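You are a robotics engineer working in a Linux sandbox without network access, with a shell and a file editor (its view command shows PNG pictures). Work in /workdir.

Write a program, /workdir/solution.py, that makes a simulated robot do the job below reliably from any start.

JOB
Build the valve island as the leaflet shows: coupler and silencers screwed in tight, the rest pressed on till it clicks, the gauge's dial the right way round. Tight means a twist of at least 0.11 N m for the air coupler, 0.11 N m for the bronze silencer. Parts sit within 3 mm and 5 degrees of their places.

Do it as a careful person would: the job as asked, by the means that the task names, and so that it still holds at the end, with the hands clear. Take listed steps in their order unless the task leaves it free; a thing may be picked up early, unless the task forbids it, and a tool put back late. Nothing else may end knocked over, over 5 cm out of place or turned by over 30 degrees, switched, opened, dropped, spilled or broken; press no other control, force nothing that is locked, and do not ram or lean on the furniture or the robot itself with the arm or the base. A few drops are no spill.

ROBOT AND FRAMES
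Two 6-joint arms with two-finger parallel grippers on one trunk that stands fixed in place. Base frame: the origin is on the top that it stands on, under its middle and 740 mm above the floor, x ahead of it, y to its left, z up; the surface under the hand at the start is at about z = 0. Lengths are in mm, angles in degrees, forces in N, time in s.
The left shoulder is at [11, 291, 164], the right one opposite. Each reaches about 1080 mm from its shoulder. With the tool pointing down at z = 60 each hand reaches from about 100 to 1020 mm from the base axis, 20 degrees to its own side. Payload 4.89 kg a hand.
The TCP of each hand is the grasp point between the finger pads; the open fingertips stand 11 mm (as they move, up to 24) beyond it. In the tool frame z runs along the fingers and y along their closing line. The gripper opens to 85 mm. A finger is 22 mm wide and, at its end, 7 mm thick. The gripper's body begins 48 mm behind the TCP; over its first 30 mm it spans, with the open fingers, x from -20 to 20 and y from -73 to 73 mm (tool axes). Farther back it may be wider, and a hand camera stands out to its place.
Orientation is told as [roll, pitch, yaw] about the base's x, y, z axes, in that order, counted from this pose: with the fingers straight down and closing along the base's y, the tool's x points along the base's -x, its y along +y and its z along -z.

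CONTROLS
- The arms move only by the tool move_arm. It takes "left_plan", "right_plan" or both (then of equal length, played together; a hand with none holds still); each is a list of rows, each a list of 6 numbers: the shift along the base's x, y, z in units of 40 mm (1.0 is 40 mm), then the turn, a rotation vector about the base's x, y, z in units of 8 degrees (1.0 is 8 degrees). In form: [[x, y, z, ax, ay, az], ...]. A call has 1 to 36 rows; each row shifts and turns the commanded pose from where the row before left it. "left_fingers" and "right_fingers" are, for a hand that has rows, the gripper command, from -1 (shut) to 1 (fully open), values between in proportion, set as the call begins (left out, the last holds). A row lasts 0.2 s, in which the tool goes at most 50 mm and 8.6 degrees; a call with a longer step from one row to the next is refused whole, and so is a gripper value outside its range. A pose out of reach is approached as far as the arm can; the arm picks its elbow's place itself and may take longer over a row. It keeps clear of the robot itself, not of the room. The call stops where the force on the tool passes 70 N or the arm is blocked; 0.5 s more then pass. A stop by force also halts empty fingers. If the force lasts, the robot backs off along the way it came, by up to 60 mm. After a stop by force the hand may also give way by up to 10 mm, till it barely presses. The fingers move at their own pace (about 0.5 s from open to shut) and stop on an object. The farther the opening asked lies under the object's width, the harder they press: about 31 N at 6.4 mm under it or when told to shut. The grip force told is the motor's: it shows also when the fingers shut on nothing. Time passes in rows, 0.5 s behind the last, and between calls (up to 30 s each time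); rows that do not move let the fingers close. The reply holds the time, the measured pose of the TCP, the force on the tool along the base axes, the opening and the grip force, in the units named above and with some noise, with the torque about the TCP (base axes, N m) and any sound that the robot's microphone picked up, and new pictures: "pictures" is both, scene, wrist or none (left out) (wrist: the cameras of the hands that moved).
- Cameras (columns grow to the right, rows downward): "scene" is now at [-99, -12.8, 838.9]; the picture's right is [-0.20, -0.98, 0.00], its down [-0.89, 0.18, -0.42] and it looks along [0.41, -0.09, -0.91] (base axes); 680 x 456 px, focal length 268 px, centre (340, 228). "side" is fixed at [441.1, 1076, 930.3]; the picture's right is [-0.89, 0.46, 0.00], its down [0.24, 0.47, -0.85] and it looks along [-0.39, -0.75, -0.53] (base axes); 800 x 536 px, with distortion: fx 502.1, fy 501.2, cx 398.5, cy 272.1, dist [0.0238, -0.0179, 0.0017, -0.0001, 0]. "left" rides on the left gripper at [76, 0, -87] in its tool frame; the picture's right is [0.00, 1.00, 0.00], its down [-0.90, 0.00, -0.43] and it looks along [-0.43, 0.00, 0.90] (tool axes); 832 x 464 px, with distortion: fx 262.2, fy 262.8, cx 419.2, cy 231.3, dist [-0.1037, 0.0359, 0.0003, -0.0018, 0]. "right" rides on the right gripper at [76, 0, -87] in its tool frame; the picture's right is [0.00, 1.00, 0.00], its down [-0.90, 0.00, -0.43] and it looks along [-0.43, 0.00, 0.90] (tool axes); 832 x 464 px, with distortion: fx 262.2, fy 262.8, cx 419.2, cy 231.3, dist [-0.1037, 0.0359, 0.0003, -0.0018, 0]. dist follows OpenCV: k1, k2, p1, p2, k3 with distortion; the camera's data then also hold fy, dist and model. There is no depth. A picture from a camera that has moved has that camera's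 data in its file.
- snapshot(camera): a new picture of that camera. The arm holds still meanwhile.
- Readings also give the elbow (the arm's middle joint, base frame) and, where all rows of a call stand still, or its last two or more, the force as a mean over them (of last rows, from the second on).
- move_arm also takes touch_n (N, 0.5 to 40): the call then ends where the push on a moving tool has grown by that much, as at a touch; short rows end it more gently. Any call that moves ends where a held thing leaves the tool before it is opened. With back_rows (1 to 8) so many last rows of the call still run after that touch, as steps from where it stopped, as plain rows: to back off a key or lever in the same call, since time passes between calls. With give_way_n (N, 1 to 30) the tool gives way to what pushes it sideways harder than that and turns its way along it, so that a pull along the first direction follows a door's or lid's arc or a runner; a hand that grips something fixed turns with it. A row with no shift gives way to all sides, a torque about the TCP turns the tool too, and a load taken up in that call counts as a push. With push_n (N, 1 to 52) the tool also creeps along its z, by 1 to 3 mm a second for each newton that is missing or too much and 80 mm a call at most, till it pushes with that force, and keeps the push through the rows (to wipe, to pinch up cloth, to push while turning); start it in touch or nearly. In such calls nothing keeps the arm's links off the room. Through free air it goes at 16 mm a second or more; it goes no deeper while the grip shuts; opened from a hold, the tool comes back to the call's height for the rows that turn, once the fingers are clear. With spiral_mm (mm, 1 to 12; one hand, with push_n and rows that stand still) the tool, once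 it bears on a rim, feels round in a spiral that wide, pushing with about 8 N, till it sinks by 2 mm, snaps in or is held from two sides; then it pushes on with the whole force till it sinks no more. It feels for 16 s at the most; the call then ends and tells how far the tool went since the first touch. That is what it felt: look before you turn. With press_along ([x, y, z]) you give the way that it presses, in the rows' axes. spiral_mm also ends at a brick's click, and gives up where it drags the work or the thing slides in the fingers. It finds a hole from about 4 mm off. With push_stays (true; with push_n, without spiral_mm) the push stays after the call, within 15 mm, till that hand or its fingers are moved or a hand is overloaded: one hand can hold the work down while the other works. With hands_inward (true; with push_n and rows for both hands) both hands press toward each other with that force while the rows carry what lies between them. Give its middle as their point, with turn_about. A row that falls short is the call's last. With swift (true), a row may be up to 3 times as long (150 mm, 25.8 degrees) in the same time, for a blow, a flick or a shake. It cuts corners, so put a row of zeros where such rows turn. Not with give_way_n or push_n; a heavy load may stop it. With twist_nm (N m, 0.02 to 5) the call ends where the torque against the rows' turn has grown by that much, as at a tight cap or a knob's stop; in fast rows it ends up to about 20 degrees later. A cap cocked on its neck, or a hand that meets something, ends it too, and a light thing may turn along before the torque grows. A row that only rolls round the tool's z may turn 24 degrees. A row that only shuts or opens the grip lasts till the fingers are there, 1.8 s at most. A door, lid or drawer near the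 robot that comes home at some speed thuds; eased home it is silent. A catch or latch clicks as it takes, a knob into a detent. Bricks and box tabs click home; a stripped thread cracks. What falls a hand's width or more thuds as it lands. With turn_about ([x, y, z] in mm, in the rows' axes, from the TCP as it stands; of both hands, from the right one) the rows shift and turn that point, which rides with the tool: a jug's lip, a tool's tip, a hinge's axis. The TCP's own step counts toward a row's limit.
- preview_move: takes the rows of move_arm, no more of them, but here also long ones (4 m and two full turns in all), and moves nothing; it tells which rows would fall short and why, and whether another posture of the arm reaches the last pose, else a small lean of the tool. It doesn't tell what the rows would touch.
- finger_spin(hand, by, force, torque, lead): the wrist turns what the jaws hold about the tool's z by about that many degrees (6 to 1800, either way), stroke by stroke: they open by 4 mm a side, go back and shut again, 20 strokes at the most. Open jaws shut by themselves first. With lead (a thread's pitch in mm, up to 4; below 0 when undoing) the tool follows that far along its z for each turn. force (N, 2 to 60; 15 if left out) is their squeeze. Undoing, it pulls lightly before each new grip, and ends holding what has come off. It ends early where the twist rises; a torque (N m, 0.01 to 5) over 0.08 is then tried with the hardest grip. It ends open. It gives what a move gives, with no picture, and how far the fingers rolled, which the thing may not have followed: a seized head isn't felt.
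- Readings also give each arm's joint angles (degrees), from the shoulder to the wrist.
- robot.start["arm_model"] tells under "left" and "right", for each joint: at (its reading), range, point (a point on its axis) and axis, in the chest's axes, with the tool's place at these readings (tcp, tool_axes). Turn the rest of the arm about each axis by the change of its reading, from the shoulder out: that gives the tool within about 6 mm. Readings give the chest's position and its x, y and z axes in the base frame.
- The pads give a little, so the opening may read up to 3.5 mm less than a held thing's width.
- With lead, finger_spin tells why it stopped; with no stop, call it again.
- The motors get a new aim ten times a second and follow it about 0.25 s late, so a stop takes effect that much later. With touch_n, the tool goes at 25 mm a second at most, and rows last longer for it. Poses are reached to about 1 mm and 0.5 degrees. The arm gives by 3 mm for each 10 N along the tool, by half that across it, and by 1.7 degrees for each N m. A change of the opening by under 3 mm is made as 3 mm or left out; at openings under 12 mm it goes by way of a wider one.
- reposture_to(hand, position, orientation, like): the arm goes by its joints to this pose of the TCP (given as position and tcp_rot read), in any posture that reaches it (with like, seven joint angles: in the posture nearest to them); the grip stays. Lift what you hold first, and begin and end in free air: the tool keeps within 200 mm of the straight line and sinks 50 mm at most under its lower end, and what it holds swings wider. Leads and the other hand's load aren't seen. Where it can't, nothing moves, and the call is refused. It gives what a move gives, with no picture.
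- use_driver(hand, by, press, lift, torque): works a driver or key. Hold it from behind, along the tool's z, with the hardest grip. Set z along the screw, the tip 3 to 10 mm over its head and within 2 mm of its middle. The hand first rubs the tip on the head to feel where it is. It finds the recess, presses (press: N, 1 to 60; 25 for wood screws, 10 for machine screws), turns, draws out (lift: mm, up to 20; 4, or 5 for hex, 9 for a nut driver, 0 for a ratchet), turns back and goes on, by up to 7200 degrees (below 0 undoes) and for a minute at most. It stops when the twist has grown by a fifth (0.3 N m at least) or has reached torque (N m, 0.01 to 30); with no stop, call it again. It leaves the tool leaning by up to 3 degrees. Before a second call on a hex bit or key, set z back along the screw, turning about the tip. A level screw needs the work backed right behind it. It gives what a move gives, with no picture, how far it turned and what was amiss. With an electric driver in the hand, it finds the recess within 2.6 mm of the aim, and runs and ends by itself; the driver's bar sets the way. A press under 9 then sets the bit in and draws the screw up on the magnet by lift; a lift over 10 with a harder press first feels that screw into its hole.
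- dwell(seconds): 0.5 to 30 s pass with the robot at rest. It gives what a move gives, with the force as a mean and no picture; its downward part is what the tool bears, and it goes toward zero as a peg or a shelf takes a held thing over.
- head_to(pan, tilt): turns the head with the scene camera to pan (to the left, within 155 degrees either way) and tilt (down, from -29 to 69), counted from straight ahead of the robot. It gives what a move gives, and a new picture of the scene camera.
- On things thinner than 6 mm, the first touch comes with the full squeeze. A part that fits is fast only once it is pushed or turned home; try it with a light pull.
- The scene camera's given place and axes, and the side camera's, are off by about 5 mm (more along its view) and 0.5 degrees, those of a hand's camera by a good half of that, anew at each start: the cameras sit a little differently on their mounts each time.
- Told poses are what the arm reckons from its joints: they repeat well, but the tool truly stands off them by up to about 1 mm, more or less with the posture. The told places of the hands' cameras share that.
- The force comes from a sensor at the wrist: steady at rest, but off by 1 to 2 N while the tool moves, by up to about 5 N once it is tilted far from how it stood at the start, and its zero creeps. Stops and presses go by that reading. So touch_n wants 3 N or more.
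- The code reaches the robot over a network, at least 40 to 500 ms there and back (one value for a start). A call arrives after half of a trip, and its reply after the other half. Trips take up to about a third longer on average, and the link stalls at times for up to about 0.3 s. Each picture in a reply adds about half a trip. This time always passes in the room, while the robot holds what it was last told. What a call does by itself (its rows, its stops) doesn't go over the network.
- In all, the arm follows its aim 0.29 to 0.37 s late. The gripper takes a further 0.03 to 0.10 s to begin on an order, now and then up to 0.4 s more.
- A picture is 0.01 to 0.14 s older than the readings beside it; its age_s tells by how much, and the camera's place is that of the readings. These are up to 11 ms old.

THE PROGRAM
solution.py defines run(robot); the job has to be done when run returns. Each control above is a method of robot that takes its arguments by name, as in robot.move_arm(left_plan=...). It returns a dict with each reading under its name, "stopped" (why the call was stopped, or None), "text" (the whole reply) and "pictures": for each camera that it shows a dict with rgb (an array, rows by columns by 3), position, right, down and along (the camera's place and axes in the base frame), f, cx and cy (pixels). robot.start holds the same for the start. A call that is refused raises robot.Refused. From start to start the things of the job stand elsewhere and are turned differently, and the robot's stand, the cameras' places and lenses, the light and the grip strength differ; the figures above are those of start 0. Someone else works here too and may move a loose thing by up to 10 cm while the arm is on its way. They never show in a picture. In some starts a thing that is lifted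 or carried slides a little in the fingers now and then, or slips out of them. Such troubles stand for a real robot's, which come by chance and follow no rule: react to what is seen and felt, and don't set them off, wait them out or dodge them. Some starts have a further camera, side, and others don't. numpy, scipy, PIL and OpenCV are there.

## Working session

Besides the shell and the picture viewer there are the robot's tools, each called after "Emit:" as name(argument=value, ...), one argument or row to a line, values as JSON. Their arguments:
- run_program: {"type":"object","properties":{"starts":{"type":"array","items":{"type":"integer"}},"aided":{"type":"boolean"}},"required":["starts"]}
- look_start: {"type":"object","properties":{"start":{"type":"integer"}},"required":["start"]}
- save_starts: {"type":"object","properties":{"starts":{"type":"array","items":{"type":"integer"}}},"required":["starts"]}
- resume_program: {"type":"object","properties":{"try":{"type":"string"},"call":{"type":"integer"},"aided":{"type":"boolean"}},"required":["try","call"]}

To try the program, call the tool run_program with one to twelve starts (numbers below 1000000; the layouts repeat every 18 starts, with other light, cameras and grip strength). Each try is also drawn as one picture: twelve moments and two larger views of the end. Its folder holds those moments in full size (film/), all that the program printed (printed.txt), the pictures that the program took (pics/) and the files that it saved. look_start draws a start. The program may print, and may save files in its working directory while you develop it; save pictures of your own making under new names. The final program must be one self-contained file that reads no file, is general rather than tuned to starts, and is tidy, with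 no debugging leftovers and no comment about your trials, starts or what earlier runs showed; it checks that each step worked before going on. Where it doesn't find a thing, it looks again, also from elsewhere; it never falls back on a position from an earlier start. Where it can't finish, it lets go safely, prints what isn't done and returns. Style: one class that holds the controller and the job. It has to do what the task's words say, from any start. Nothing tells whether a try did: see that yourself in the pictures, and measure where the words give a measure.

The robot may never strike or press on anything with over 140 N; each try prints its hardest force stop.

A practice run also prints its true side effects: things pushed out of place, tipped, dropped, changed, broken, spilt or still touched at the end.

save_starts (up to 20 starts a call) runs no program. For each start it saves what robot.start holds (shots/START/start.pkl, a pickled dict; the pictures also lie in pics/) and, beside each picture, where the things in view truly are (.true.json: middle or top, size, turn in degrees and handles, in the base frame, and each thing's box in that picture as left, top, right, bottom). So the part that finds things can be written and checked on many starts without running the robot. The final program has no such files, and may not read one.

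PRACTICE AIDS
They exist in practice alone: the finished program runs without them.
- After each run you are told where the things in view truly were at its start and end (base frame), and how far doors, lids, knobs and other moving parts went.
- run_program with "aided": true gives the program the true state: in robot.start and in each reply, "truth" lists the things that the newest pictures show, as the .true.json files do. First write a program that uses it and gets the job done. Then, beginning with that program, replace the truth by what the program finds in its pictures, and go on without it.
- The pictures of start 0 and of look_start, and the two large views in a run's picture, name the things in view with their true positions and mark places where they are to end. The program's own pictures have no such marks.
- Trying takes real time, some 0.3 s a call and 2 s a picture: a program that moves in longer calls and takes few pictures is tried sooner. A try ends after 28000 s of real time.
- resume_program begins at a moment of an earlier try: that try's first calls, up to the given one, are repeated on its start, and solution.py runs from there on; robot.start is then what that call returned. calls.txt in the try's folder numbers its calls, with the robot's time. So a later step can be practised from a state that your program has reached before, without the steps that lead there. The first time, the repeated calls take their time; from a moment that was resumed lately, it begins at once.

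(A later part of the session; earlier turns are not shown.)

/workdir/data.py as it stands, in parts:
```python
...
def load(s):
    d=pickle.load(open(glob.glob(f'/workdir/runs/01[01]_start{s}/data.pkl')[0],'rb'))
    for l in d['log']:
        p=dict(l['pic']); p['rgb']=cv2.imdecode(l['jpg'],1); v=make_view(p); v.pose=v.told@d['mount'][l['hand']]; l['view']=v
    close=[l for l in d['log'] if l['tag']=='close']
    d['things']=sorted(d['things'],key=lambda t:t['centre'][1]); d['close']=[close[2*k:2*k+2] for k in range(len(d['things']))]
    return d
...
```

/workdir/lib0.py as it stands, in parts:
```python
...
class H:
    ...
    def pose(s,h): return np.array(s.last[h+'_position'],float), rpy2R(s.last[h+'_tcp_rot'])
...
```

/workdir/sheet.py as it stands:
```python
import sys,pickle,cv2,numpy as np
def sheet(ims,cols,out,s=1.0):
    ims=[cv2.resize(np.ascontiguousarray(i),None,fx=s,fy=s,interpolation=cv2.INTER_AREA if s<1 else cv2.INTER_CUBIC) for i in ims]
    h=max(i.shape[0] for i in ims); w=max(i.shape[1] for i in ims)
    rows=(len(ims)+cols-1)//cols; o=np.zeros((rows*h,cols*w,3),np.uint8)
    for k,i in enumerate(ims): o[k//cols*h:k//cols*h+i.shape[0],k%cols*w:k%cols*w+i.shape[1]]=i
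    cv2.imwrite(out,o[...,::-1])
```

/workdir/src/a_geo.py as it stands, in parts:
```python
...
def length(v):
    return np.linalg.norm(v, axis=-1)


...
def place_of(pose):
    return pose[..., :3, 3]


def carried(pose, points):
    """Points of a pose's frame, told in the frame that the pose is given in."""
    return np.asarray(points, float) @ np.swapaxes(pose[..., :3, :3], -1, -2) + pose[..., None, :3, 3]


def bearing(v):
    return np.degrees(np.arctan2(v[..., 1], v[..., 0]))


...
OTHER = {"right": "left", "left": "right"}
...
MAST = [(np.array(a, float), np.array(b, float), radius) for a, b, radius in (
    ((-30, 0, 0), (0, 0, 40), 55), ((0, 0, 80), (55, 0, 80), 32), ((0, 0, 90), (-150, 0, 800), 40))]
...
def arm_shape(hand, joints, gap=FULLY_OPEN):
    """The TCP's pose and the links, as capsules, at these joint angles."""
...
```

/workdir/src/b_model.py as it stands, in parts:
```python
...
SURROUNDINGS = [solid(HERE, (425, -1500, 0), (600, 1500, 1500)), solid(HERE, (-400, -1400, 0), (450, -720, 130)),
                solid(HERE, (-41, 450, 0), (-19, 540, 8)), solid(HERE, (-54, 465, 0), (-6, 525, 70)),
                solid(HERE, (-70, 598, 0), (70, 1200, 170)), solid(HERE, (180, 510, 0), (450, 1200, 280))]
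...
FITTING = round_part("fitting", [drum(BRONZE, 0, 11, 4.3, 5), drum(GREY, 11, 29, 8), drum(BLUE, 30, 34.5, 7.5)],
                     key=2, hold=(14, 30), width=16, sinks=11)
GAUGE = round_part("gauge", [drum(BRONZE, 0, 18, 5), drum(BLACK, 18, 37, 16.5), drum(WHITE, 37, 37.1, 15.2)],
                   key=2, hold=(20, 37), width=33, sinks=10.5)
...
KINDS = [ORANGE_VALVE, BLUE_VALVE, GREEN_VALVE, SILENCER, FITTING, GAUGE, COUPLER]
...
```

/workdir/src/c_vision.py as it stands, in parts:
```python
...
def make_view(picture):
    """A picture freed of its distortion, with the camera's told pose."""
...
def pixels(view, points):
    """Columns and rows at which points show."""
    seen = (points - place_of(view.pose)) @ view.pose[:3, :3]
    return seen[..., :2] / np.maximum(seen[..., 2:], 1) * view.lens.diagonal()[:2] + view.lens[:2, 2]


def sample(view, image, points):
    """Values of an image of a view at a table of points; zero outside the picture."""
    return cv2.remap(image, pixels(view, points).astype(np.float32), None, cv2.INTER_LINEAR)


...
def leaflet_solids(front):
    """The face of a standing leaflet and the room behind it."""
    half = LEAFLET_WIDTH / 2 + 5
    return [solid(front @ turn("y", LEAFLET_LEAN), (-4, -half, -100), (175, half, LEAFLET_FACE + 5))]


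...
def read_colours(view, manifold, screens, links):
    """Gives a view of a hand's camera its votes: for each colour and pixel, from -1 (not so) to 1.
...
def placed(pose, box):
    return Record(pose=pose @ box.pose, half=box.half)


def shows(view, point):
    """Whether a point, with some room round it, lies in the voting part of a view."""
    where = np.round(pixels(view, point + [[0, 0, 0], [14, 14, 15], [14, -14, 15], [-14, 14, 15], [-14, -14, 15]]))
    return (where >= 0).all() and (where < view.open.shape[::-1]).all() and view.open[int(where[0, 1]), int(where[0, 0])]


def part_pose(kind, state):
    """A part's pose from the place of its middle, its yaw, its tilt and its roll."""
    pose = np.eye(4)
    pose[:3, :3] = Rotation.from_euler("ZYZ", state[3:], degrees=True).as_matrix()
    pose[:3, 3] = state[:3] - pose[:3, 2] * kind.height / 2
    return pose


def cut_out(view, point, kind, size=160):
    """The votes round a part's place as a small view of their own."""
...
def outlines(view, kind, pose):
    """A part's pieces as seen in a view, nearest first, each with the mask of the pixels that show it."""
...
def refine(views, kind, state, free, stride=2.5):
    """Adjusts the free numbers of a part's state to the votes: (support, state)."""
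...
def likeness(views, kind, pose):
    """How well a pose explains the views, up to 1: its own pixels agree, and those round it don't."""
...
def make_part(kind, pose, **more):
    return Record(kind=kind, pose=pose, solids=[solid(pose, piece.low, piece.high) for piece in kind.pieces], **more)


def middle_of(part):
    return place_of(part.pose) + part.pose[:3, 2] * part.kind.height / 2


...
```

```bash
cd /workdir; rm -rf runs/015*/pics; for s in 0 2 3 4 5 6 8 9 10 13; do echo == $s; grep -E '^DROP|leant|NOROUTE' runs/015_start$s/out.txt | awk '/^DROP /{printf "%s%s", (p?"\n":""), $0; p=1; next} /^DROPSEEN/{sub(/DROPSEEN/,""); print " =>" $0; p=0; next} {print substr($0,1,150)}' | sed -E 's/DROP //; s/ +/ /g; s/\.0//g' | cut -c1-170; done
```

```text
== 0
gauge [ 402.1 -263.5 114.7] tilt 0 -> ([411, -213, 19], [33, 33, 37]) #77 => <gauge [ 411.5 -213.1 18.5] t0 y-14 L10> #81
gauge [381.3 -11.5 77.5] tilt 0 -> ([491, 41, 19], [33, 33, 37]) #94 => #98
fitting [457.7 -18.7 173.1] tilt 0 -> ([399, -68, 8], [16, 16, 34]) #126 => <fitting [399.1 -68.2 8. ] t90 y-163 L0.85> #130
fitting [428.8 -99.8 72.7] tilt 32 -> ([399, -249, 8], [16, 16, 34]) #144 => <fitting [ 398.8 -249.3 8. ] t90 y-90 L0.82> #148
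orange valve [486.5 255.8 66.6] tilt 90 -> ([475, 279, 12], [24, 64, 51]) #161 => <orange valve [475.4 278.6 12. ] t90 y27 L0.86> #165
orange valve [466.1 246.2 76. ] tilt 76 -> ([436, 189, 12], [24, 64, 51]) #178 => <orange valve [436.3 189.3 12. ] t90 y-157 L0.88> #182
orange valve [455. 205. 70.8] tilt 63 -> ([430, 329, 12], [24, 64, 51]) #196 => <orange valve [430. 328.2 12. ] t90 y-115 L0.79> #200
silencer [ 362.3 -369.9 67.3] tilt 0 -> ([330, -361, 30], [22, 20, 42]) #212 => <silencer [ 330.3 -360. 10. ] t90 y119 L0.85> #216
silencer [ 509.1 -441.1 66.4] tilt 46 -> ([621, -298, 10], [22, 20, 42]) #230 => <silencer [ 621.2 -297.2 10. ] t90 y14 L0.95> #234
coupler [ 144.4 -107.7 126.4] tilt 84 -> ([168, -104, 11], [24, 21, 47]) #260 => <coupler [ 169.1 -103.6 11. ] t90 y157 L0.66> #264
== 2
gauge [416.7 43.8 97.6] tilt 5 -> ([405, 79, 12], [33, 33, 37]) #71 => #75
fitting [392.3 25.6 64.1] tilt 0 -> ([412, 62, 8], [16, 16, 34]) #101 => <fitting [412.2 61.9 8. ] t90 y-45 L0.85> #105
orange valve [287.8 354.2 116.3] tilt 7 -> ([384, 283, 12], [24, 64, 51]) #130 => <orange valve [385.7 283. 12. ] t90 y35 L0.88> #134
orange valve [383.6 344.5 121. ] tilt 28 -> ([338, 300, 20], [24, 64, 51]) #147 => <coupler [336.8 299.4 11. ] t90 y0 L0.60> #151
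silencer [ 362.5 -269.3 68. ] tilt 0 -> ([402, -346, 10], [22, 20, 42]) #163 => <silencer [ 403.4 -344.4 10. ] t90 y0 L0.81> #167
coupler [360.9 70.4 77.7] tilt 0 -> ([397, 44, 11], [24, 21, 47]) #205 => <coupler [397.6 43.6 11. ] t90 y84 L0.79> #209
== 3
gauge [445.7 -59.3 113.1] tilt 0 -> ([447, -56, 19], [33, 33, 37]) #73 => <gauge [446.9 -54.8 18.5] t0 y19 L10> #77
gauge [426.4 17.6 64.5] tilt 0 -> ([420, 47, 12], [33, 33, 37]) #90 => #94
fitting [176.4 122.1 62.1] tilt 0 -> ([179, 140, 8], [16, 16, 34]) #120 => <fitting [178.5 141.3 8. ] t90 y-162 L0.64> #124
fitting [141.1 123.2 52.9] tilt 21 -> ([77, 48, 8], [16, 16, 34]) #138 => <fitting [76.6 49.1 8. ] t90 y180 L0.77> #142
orange valve [415.6 361.8 82.6] tilt 31 -> ([402, 319, 26], [24, 64, 51]) #156 => <orange valve [402.7 319.7 25.5] t0 y-101 L0.63> #160
orange valve [380.2 229.3 82.5] tilt 0 -> ([278, 219, 20], [24, 64, 51]) #174 => <coupler [275.5 223.4 11. ] t90 y158 L0.67> #178
silencer [ 473.5 -321.4 59.6] tilt 0 -> ([429, -339, 10], [22, 20, 42]) #204 => <silencer [ 428.8 -338.2 10. ] t90 y-56 L0.88> #208
coupler [ 514.9 -146.8 178.9] tilt 0 -> ([396, -149, 11], [24, 21, 47]) #234 => <coupler [ 396.2 -148. 13.4] t104 y11 L0.78> #238
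== 4
gauge [ 485.3 -197.4 72.4] tilt 0 -> ([478, -179, 17], [33, 33, 37]) #76 => #80
fitting [ 521.1 -169.8 66.2] tilt 72 -> ([482, -193, 8], [16, 16, 34]) #113 => <fitting [ 483.1 -192.9 8. ] t90 y-45 L0.83> #117
fitting [ 432. -204.1 103.1] tilt 12 -> ([432, -206, 17], [16, 16, 34]) #130 => <fitting [ 432.7 -205.3 17.2] t0 y0 L0.56> #134
orange valve [412.5 324. 66.3] tilt 91 -> ([391, 323, 12], [24, 64, 51]) #148 => <orange valve [391. 323.6 12. ] t90 y86 L0.89> #152
orange valve [416. 317.7 126.4] tilt 83 -> ([459, 313, 12], [24, 64, 51]) #166 => <orange valve [459.7 313.3 12. ] t90 y88 L0.91> #170
orange valve [375.5 323.9 66.6] tilt 90 -> ([403, 319, 12], [24, 64, 51]) #183 => <orange valve [403.4 319.5 12. ] t90 y19 L0.88> #187
silencer [ 314.7 -247.1 88.2] tilt 0 -> ([314, -247, 57], [22, 20, 42]) #214 => <silencer [ 321.7 -252.3 47. ] t43 y-39 L0.62> #218
coupler [338.5 1.9 80.5] tilt 0 -> ([309, -22, 47], [24, 21, 47]) #245 => #249
== 5
gauge [ 378. -300.3 101.8] tilt 1 -> ([364, -297, 32], [33, 33, 37]) #72 => #76
fitting [367.5 24.8 75.7] tilt 0 -> ([364, 29, 53], [16, 16, 34]) #103 => <fitting [364.4 27.7 53.2] t0 y0 L0.77> #107
fitting [359. 34.3 92.4] tilt 15 -> ([363, 29, 53], [16, 16, 34]) #119 => <fitting [363.2 27.8 53.2] t0 y0 L0.67> #123
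orange valve [302.3 261.8 66.7] tilt 90 -> ([342, 260, 12], [24, 64, 51]) #135 => <orange valve [342. 259.9 12. ] t90 y80 L0.89> #139
orange valve [365.3 257. 124.8] tilt 83 -> ([371, 252, 12], [24, 64, 51]) #152 => <orange valve [371.2 251.4 12. ] t90 y73 L0.91> #156
orange valve [258.6 285.5 77.3] tilt 51 -> ([200, 267, 12], [24, 64, 51]) #170 => <orange valve [200.3 266.4 12. ] t90 y40 L0.69> #174
silencer [ 321.1 -418.2 66. ] tilt 90 -> ([340, -421, 10], [22, 20, 42]) #199 => <silencer [ 340.1 -422.3 10. ] t90 y-43 L0.88> #203
== 6
gauge [ 342.3 -251.4 122.5] tilt 13 -> ([347, -236, 12], [33, 33, 37]) #78 => #82
fitting [369.4 -50.9 60.1] tilt 0 -> ([383, -28, 8], [16, 16, 34]) #109 => <fitting [384.3 -28.5 8. ] t90 y180 L0.83> #113
fitting [376.1 -49.1 61. ] tilt 68 -> ([426, 18, 8], [16, 16, 34]) #127 => <fitting [427. 17.6 8. ] t90 y0 L0.80> #131
orange valve [321.4 356. 89.1] tilt 72 -> ([390, 304, 12], [24, 64, 51]) #144 => <orange valve [390.6 303.3 12. ] t90 y177 L0.90> #148
orange valve [395.3 332.7 92.7] tilt 84 -> ([407, 334, 12], [24, 64, 51]) #162 => <orange valve [407.5 333.3 12. ] t90 y44 L0.75> #166
orange valve [397.5 348.3 80.6] tilt 51 -> ([266, 357, 12], [24, 64, 51]) #180 => <orange valve [267. 356.6 12. ] t90 y83 L0.89> #184
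silencer [ 272. -188.4 77.7] tilt 0 -> ([344, -174, 13], [22, 20, 42]) #210 => <silencer [ 344.1 -174.3 13.4] t78 y10 L0.91> #214
== 8
gauge [ 411.8 -130.6 111.8] tilt 0 -> ([412, -128, 19], [33, 33, 37]) #78 => <gauge [ 412. -127.1 18.5] t0 y-10 L10> #82
gauge [365.6 21. 75. ] tilt 0 -> ([364, 24, 55], [33, 33, 37]) #95 => #99
orange valve [438. 275.1 72.9] tilt 40 -> ([494, 248, 12], [24, 64, 51]) #134 => <orange valve [495. 248. 12.] t90 y169 L0.86> #138
orange valve [417.3 300.9 126.7] tilt 7 -> ([405, 319, 26], [24, 64, 51]) #152 => <orange valve [405.1 319. 25.5] t0 y150 L0.68> #156
orange valve [391.3 126.9 80.6] tilt 0 -> ([391, 127, 26], [24, 64, 51]) #170 => <orange valve [390.5 126.8 25.5] t0 y55 L0.68> #174
silencer [ 384.4 -310. 84.5] tilt 0 -> ([539, -332, 10], [22, 20, 42]) #201 => <silencer [ 538.5 -330.8 10. ] t90 y-63 L0.92> #205
coupler [154.5 -27. 55.2] tilt 51 -> ([135, -65, 11], [24, 21, 47]) #231 => <coupler [135.7 -65.6 11. ] t90 y84 L0.78> #235
== 9
fitting [211.9 104.2 69.7] tilt 0 -> ([189, 113, 8], [16, 16, 34]) #88 => <fitting [188.9 113.4 8. ] t90 y-56 L0.60> #92
orange valve [357.3 378.8 121.1] tilt 62 -> ([443, 416, 20], [24, 64, 51]) #107 => <coupler [452.8 417.2 11. ] t90 y0 L0.52> #111
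silencer [ 428.1 -401.7 64.5] tilt 90 -> ([555, -404, 10], [22, 20, 42]) #138 => <silencer [ 555.4 -403.7 10. ] t90 y133 L0.88> #142
coupler [334. -71.8 84.8] tilt 90 -> ([425, 26, 11], [24, 21, 47]) #168 => <coupler [425.3 27.3 11. ] t90 y180 L0.82> #172
== 10
gauge [ 424.5 -118. 98.8] tilt 9 -> ([449, -127, 17], [33, 33, 37]) #73 => #77
fitting [442.7 -71.1 78.8] tilt 6 -> ([443, -70, 8], [16, 16, 34]) #103 => <fitting [443.6 -69.2 8. ] t90 y-135 L0.78> #107
fitting [437.4 -29.3 101.1] tilt 15 -> ([445, -7, 8], [16, 16, 34]) #120 => <fitting [445.2 -6.8 8. ] t90 y117 L0.81> #124
orange valve [533.2 292.8 86.6] tilt 31 -> ([539, 327, 26], [24, 64, 51]) #138 => <orange valve [538.9 327.6 25.5] t0 y-55 L0.59> #142
orange valve [517.2 270.3 89. ] tilt 0 -> ([488, 287, 26], [24, 64, 51]) #156 => <orange valve [488. 287.6 25.5] t0 y-38 L0.65> #160
orange valve [401.5 109.3 100.8] tilt 0 -> ([252, 164, 12], [24, 64, 51]) #173 => <orange valve [252. 163.8 12. ] t90 y159 L0.85> #177
silencer [ 307.8 -261. 83.7] tilt 0 -> ([271, -287, 10], [22, 20, 42]) #204 => <silencer [ 270.7 -286.3 10. ] t90 y-43 L0.91> #208
== 13
gauge [408.1 -31. 120.7] tilt 0 -> ([408, -30, 19], [33, 33, 37]) #73 => <gauge [408.6 -30.2 18.5] t0 y-15 L10> #77
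gauge [404.4 7.5 60.9] tilt 0 -> ([402, 12, 19], [33, 33, 37]) #90 => <gauge [403. 12.1 18.6] t0 y-20 L10> #94
gauge [402.5 11.5 54.7] tilt 0 -> ([403, 12, 19], [33, 33, 37]) #106 => <gauge [403.7 12. 18.6] t0 y-27 L10> #110
fitting [151.5 9.4 54.1] tilt 70 -> ([197, 28, 8], [16, 16, 34]) #138 => <fitting [197.6 28. 8. ] t90 y152 L0.70> #142
fitting [171.3 -14.5 54.4] tilt 48 -> ([209, 78, 8], [16, 16, 34]) #156 => <fitting [209.1 77.3 8. ] t90 y0 L0.79> #160
orange valve [376.2 410.3 66.7] tilt 90 -> ([381, 433, 12], [24, 64, 51]) #173 => <orange valve [381. 433.4 12. ] t90 y-12 L0.86> #177
orange valve [358.8 394.2 136.7] tilt 86 -> ([358, 401, 12], [24, 64, 51]) #202 => <orange valve [358.8 401. 12. ] t90 y-44 L0.86> #206
silencer [ 295.9 -171. 85.5] tilt 0 -> ([253, -174, 12], [22, 20, 42]) #219 => <silencer [ 254. -174. 10.] t90 y-18 L0.91> #223
silencer [ 241.3 -115.6 72.3] tilt 83 -> ([229, -37, 10], [22, 20, 42]) #237 => <silencer [229.8 -37.3 10. ] t90 y90 L0.89> #241
```

```bash
cd /workdir; cat > vw.py <<'E'
import pickle,glob,os,re
for f in 'src/a_geo src/b_model src/c_vision'.split(): exec(open(f'/workdir/{f}.py').read())
from sheet import sheet
np.set_printoptions(suppress=True,precision=1,linewidth=200)
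KIND={k.name:k for k in KINDS}
def tilt(T): return np.degrees(np.arccos(np.clip(T[2,2],-1,1)))
def show(p): return '<%s %s t%.0f y%.0f L%.2f>'%(p.kind.name,middle_of(p),tilt(p.pose),bearing(p.pose[:3,2] if tilt(p.pose)>5 else p.pose[:3,0]),p.likeness)
def loadv(path):
    d=pickle.load(open(path,'rb')); vs=[]
    for r in d['views']:
        p=dict(r['pic']); im=cv2.imdecode(r['png'],1); p['rgb']=np.concatenate([im,np.zeros((464-len(im),832,3),np.uint8)]); v=make_view(p); v.pose=r['pose']; v.hand=r['hand']; v.truth=r['truth']
        man=d['man'][v.hand]; screens=[placed(man,b) for b in SURROUNDINGS+leaflet_solids(d['leaflet'])]
        screens+=[Record(pose=b.pose,half=b.half+2.5) for n,P in d['fitted'] for b in make_part(KIND[n],P).solids]
        own,other=(list(arm_shape(h,r['joints'][h])[1].values()) for h in (v.hand,OTHER[v.hand]))
        read_colours(v,man,screens,MAST+own[:5]+other); vs.append(v)
    d['vs']=vs; d['M']=d['man'][vs[0].hand]; return d
def crop(v,P,mm=55,size=200):
    P=np.array(P,float); u=pixels(v,P); z=size/2/(mm*v.lens[0,0]/((P-place_of(v.pose))@v.pose[:3,2])); M=np.array([[z,0,size/2-u[0]*z],[0,z,size/2-u[1]*z]])
    return cv2.warpAffine(v.rgb,M,(size,size),flags=cv2.INTER_CUBIC),M
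def draw(v,P,parts,mm=55,size=200):
    im,M=crop(v,P,mm,size)
    for p in parts:
        for pc in p.kind.pieces:
            u=pixels(v,carried(p.pose,pc.points))@M[:,:2].T+M[:,2]; cv2.polylines(im,[cv2.convexHull(np.round(u*16).astype(np.int32))],True,(255,0,255),1,cv2.LINE_AA,4)
    return im
def drops(run='015'):
    for f in sorted(glob.glob(f'runs/{run}_start*/out.txt')):
        L=[l for l in open(f) if l.startswith('DROP')]
        for a,b in zip(L,L[1:]):
            if b.startswith('DROPSEEN'):
                m=re.match(r'DROP (.*?) \[.*-> \(\[(.*?)\]',a)
                yield KIND[m[1]],np.array(m[2].split(','),float),f[:-7]+'views_%04d.pkl'%int(b.split('#')[-1])
E
python - <<'E'
from vw import *
ims=[]
for k,c,f in drops():
    if (k is GAUGE and not ('0077' in f or '0081' in f and '_start0' in f or '13/' in f or '8/views_0082' in f)) or (not k.round and c[2]==20) or c[2]>40 and k is not FITTING or ('start10' in f and k is GAUGE):
        d=loadv(f); print(k.name,c,f,[t for t in d['vs'][0].truth if length(t['centre']-c)<4][:1] if len(ims)<3 else ''); ims+=[crop(v,c,45)[0] for v in d['vs']]
sheet(ims,6,'v/a.png')
E
```

```text
gauge [491.  41.  19.] runs/015_start0/views_0098.pkl [{'name': 'pressure gauge', 'centre': [491.0, 41.0, 19.0], 'size': [33.0, 33.0, 37.0], 'yaw': -36.0, 'tilt': 180, 'foot_top_z': [0.0, 37.0]}]
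gauge [ 449. -127.   17.] runs/015_start10/views_0077.pkl [{'name': 'pressure gauge', 'centre': [449.0, -127.0, 17.0], 'size': [33.0, 33.0, 37.0], 'yaw': -112.0, 'tilt': 90, 'foot_top_z': [-5.0, 38.0]}]
gauge [405.  79.  12.] runs/015_start2/views_0075.pkl 
orange valve [338. 300.  20.] runs/015_start2/views_0151.pkl 
gauge [420.  47.  12.] runs/015_start3/views_0094.pkl 
orange valve [278. 219.  20.] runs/015_start3/views_0178.pkl 
gauge [ 478. -179.   17.] runs/015_start4/views_0080.pkl 
silencer [ 314. -247.   57.] runs/015_start4/views_0218.pkl 
coupler [309. -22.  47.] runs/015_start4/views_0249.pkl 
gauge [ 364. -297.   32.] runs/015_start5/views_0076.pkl 
gauge [ 347. -236.   12.] runs/015_start6/views_0082.pkl 
gauge [364.  24.  55.] runs/015_start8/views_0099.pkl 
orange valve [443. 416.  20.] runs/015_start9/views_0111.pkl 
```

View /workdir/v/a.png

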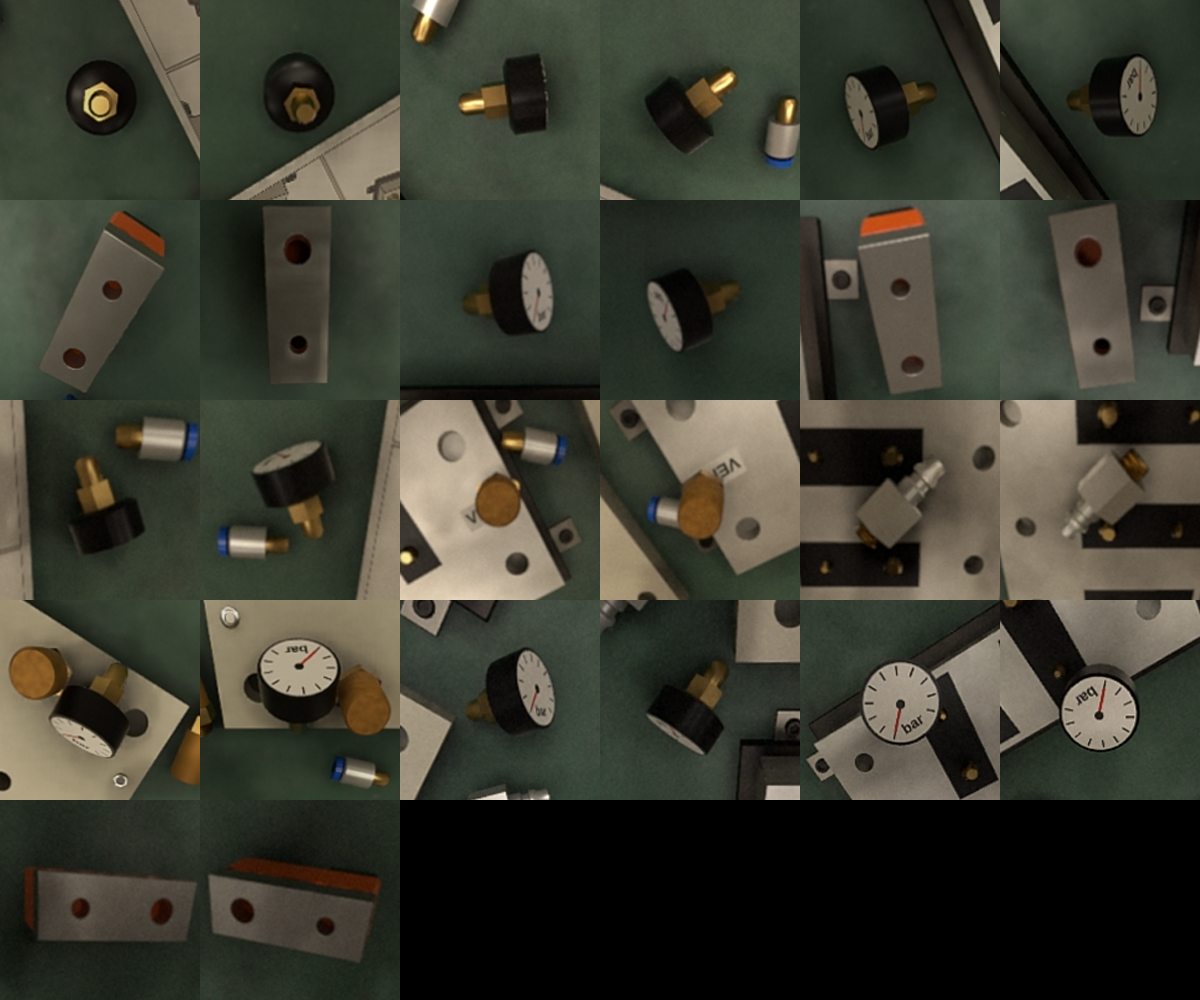

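```bash
cd /workdir; python - <<'E'
from vw import *
ims=[]
for k,c,f in drops():
    if k is GAUGE or (not k.round and c[2]==20) or c[2]>40:
        d=loadv(f); t=[t for t in d['vs'][0].truth if length(t['centre']-c)<5]; print(k.name,f[9:],[(x['centre'],x.get('tilt'),x.get('foot_top_z')) for x in t])
        if k is GAUGE and c[2]==17:
            cuts=[cut_out(v,c,k) for v in d['vs']]
            sc,st=max((refine(cuts,k,np.array([*c[:2],16.5,y,90,0]),(0,1,3)) for y in range(0,360,30)),key=lambda f:f[0]); P=part_pose(k,st); print(st)
            for v in d['vs']:
                zs,rs=np.meshgrid(np.arange(-6,44,0.125),np.arange(-22,22,0.125))
                im=sample(v,v.rgb,carried(P,np.stack([0*zs,rs,zs],-1))); im=np.clip(im*1.6,0,255).astype(np.uint8)
                for z in range(0,41,5): im[:20,int((z+6)*8)]=(255,255,0) if z%10==0 else (255,0,0)
                for r in range(-20,21,5): im[int((r+22)*8),:15]=(255,255,0) if r%10==0 else (255,0,0)
                ims.append(im)
sheet(ims,2,'v/a.png')
E
```

```text
gauge start0/views_0081.pkl [([411.0, -213.0, 19.0], 0, [0.0, 37.0])]
gauge start0/views_0098.pkl [([491.0, 41.0, 19.0], 180, [0.0, 37.0])]
gauge start10/views_0077.pkl [([449.0, -127.0, 17.0], 90, [-5.0, 38.0])]
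[ 452.5 -128.3   16.5  -22.6   90.     0. ]
gauge start13/views_0077.pkl [([408.0, -30.0, 19.0], 0, [0.0, 37.0])]
gauge start13/views_0094.pkl [([402.0, 12.0, 19.0], 0, [0.0, 37.0])]
gauge start13/views_0110.pkl [([403.0, 12.0, 19.0], 0, [0.0, 37.0])]
gauge start2/views_0075.pkl [([405.0, 79.0, 12.0], 61, [-15.0, 40.0])]
orange valve start2/views_0151.pkl [([338.0, 300.0, 20.0], 162, [-14.0, 54.0])]
gauge start3/views_0077.pkl [([447.0, -56.0, 19.0], 0, [0.0, 37.0])]
gauge start3/views_0094.pkl [([420.0, 47.0, 12.0], 61, [-11.0, 36.0])]
orange valve start3/views_0178.pkl [([278.0, 219.0, 20.0], 162, [-14.0, 54.0])]
gauge start4/views_0080.pkl [([478.0, -179.0, 17.0], 90, [-5.0, 38.0])]
[ 478.9 -178.    16.5  109.8   90.     0. ]
silencer start4/views_0218.pkl [([314.0, -247.0, 57.0], 0, [36.0, 78.0])]
coupler start4/views_0249.pkl [([309.0, -22.0, 47.0], 90, [31.0, 62.0])]
gauge start5/views_0076.pkl [([364.0, -297.0, 32.0], 61, [7.0, 58.0])]
fitting start5/views_0107.pkl [([364.0, 29.0, 53.0], 0, [36.0, 70.0])]
fitting start5/views_0123.pkl [([363.0, 29.0, 53.0], 0, [36.0, 70.0])]
gauge start6/views_0082.pkl [([347.0, -236.0, 12.0], 61, [-15.0, 40.0])]
gauge start8/views_0082.pkl [([412.0, -128.0, 19.0], 0, [0.0, 37.0])]
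gauge start8/views_0099.pkl [([364.0, 24.0, 55.0], 0, [36.0, 73.0])]
orange valve start9/views_0111.pkl [([443.0, 416.0, 20.0], 162, [-14.0, 54.0])]
```

View /workdir/v/a.png

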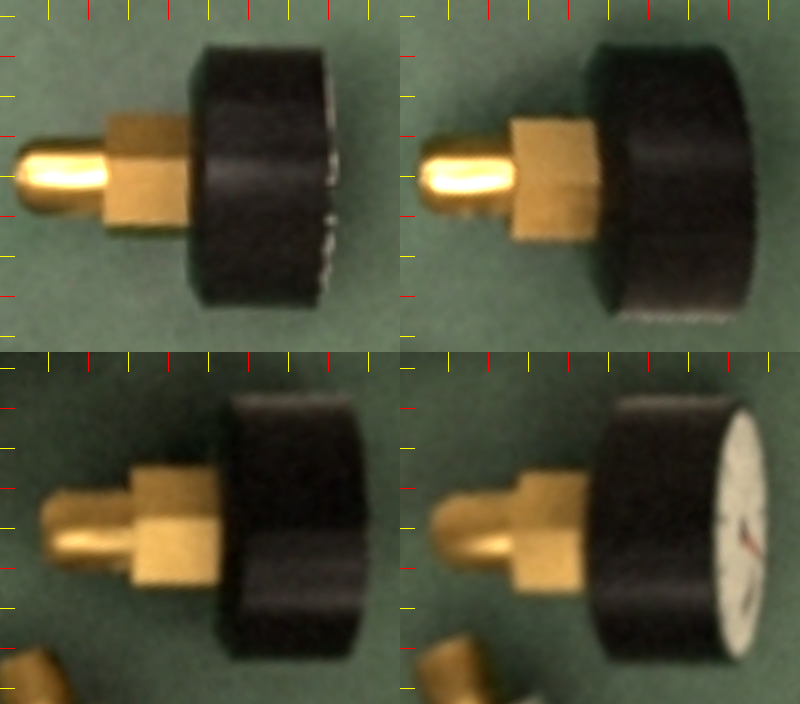

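```bash
cd /workdir; cat > t10.py <<'E'
from vw import *
import sys
ims=[]
for f in sorted(glob.glob('runs/015*/views_*.pkl')):
    d=pickle.load(open(f,'rb'))
    if not d['close']: continue
    T=[t for t in d['views'][0]['truth'] if 'fitting' in t['name'] and t.get('tilt')==0]
    if not T: continue
    d=loadv(f)
    for t in T:
        c=np.array(t['centre']); vs=[v for v in d['vs'] if shows(v,c) and length(c-place_of(v.pose))<230]
        if len(vs)<2: continue
        k=FITTING; sc,st=refine([cut_out(v,c,k) for v in vs],k,np.array([*c,0,0,0]),(0,1)); P=part_pose(k,st); txt=''
        for v in vs:
            cu=cut_out(v,c,k); txt+=' |'+' '.join('%d:%.2f(%d)'%(pc.colour,cu.votes[pc.colour][m>0].mean(),m.sum()) for pc,m in outlines(cu,k,P) if m.any())
            ims.append(draw(v,c,[make_part(k,P)],28,140))
        print(f[9:],st[:2]-c[:2],'L%.2f'%likeness(vs,k,P),[round(l,2) for n,Q,l in d['found'] if length(Q[:2,3]-c[:2])<9],txt)
sheet(ims,8,'v/a.png')
E
python t10.py
```

```text
start2/views_0092.pkl [1.3 0.1] L0.54 [np.float64(0.55)]  |5:0.76(644) 0:-0.52(68) |5:0.77(623) 0:-0.20(274)
start3/views_0111.pkl [-0.1  0.7] L0.45 [np.float64(0.46)]  |5:0.60(872) 0:-0.67(97) |5:0.79(889) 0:-0.29(405)
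start4/views_0134.pkl [0.6 1. ] L0.55 [np.float64(0.56)]  |5:0.80(867) 0:0.04(95) |5:0.81(879) 0:-0.36(385)
start5/views_0094.pkl [-0.2 -0.7] L0.53 [np.float64(0.53)]  |5:0.75(634) 0:-0.16(84) |5:0.78(904) 0:-0.28(434)
start5/views_0107.pkl [ 0.5 -1.3] L0.77 [np.float64(0.77)]  |5:0.75(893) 0:-0.07(126) |5:0.85(866) 0:-0.03(393)
start5/views_0111.pkl [ 0.4 -1. ] L0.64 [np.float64(0.64)]  |5:0.77(869) 0:-0.06(120) |5:0.53(660) 0:-0.04(313)
start5/views_0123.pkl [ 0.2 -1.2] L0.67 [np.float64(0.67)]  |5:0.60(887) 0:-0.02(147) |5:0.78(898) 0:0.08(416)
start6/views_0100.pkl [ 0.8 -0.6] L0.42 [np.float64(0.42)]  |5:0.58(625) 0:-0.22(71) |5:0.65(626) 0:-0.22(284)
start8/views_0117.pkl [0.4 0.1] L0.39 []  |5:0.71(629) 0:-0.93(63) |5:0.71(623) 0:-0.78(264)
start8/views_0121.pkl [0.7 0.5] L0.37 []  |5:0.68(862) 0:-0.60(75) |5:0.68(623) 0:-0.75(274)
start9/views_0075.pkl [-0.4  0.5] L0.21 []  |5:0.70(637) 0:-0.22(77) |5:0.05(859) 0:-0.47(379)
start9/views_0079.pkl [-0.3  0.6] L0.43 [np.float64(0.43)]  |5:0.45(860) 0:-0.46(95) |5:0.81(880) 0:-0.19(388)
```

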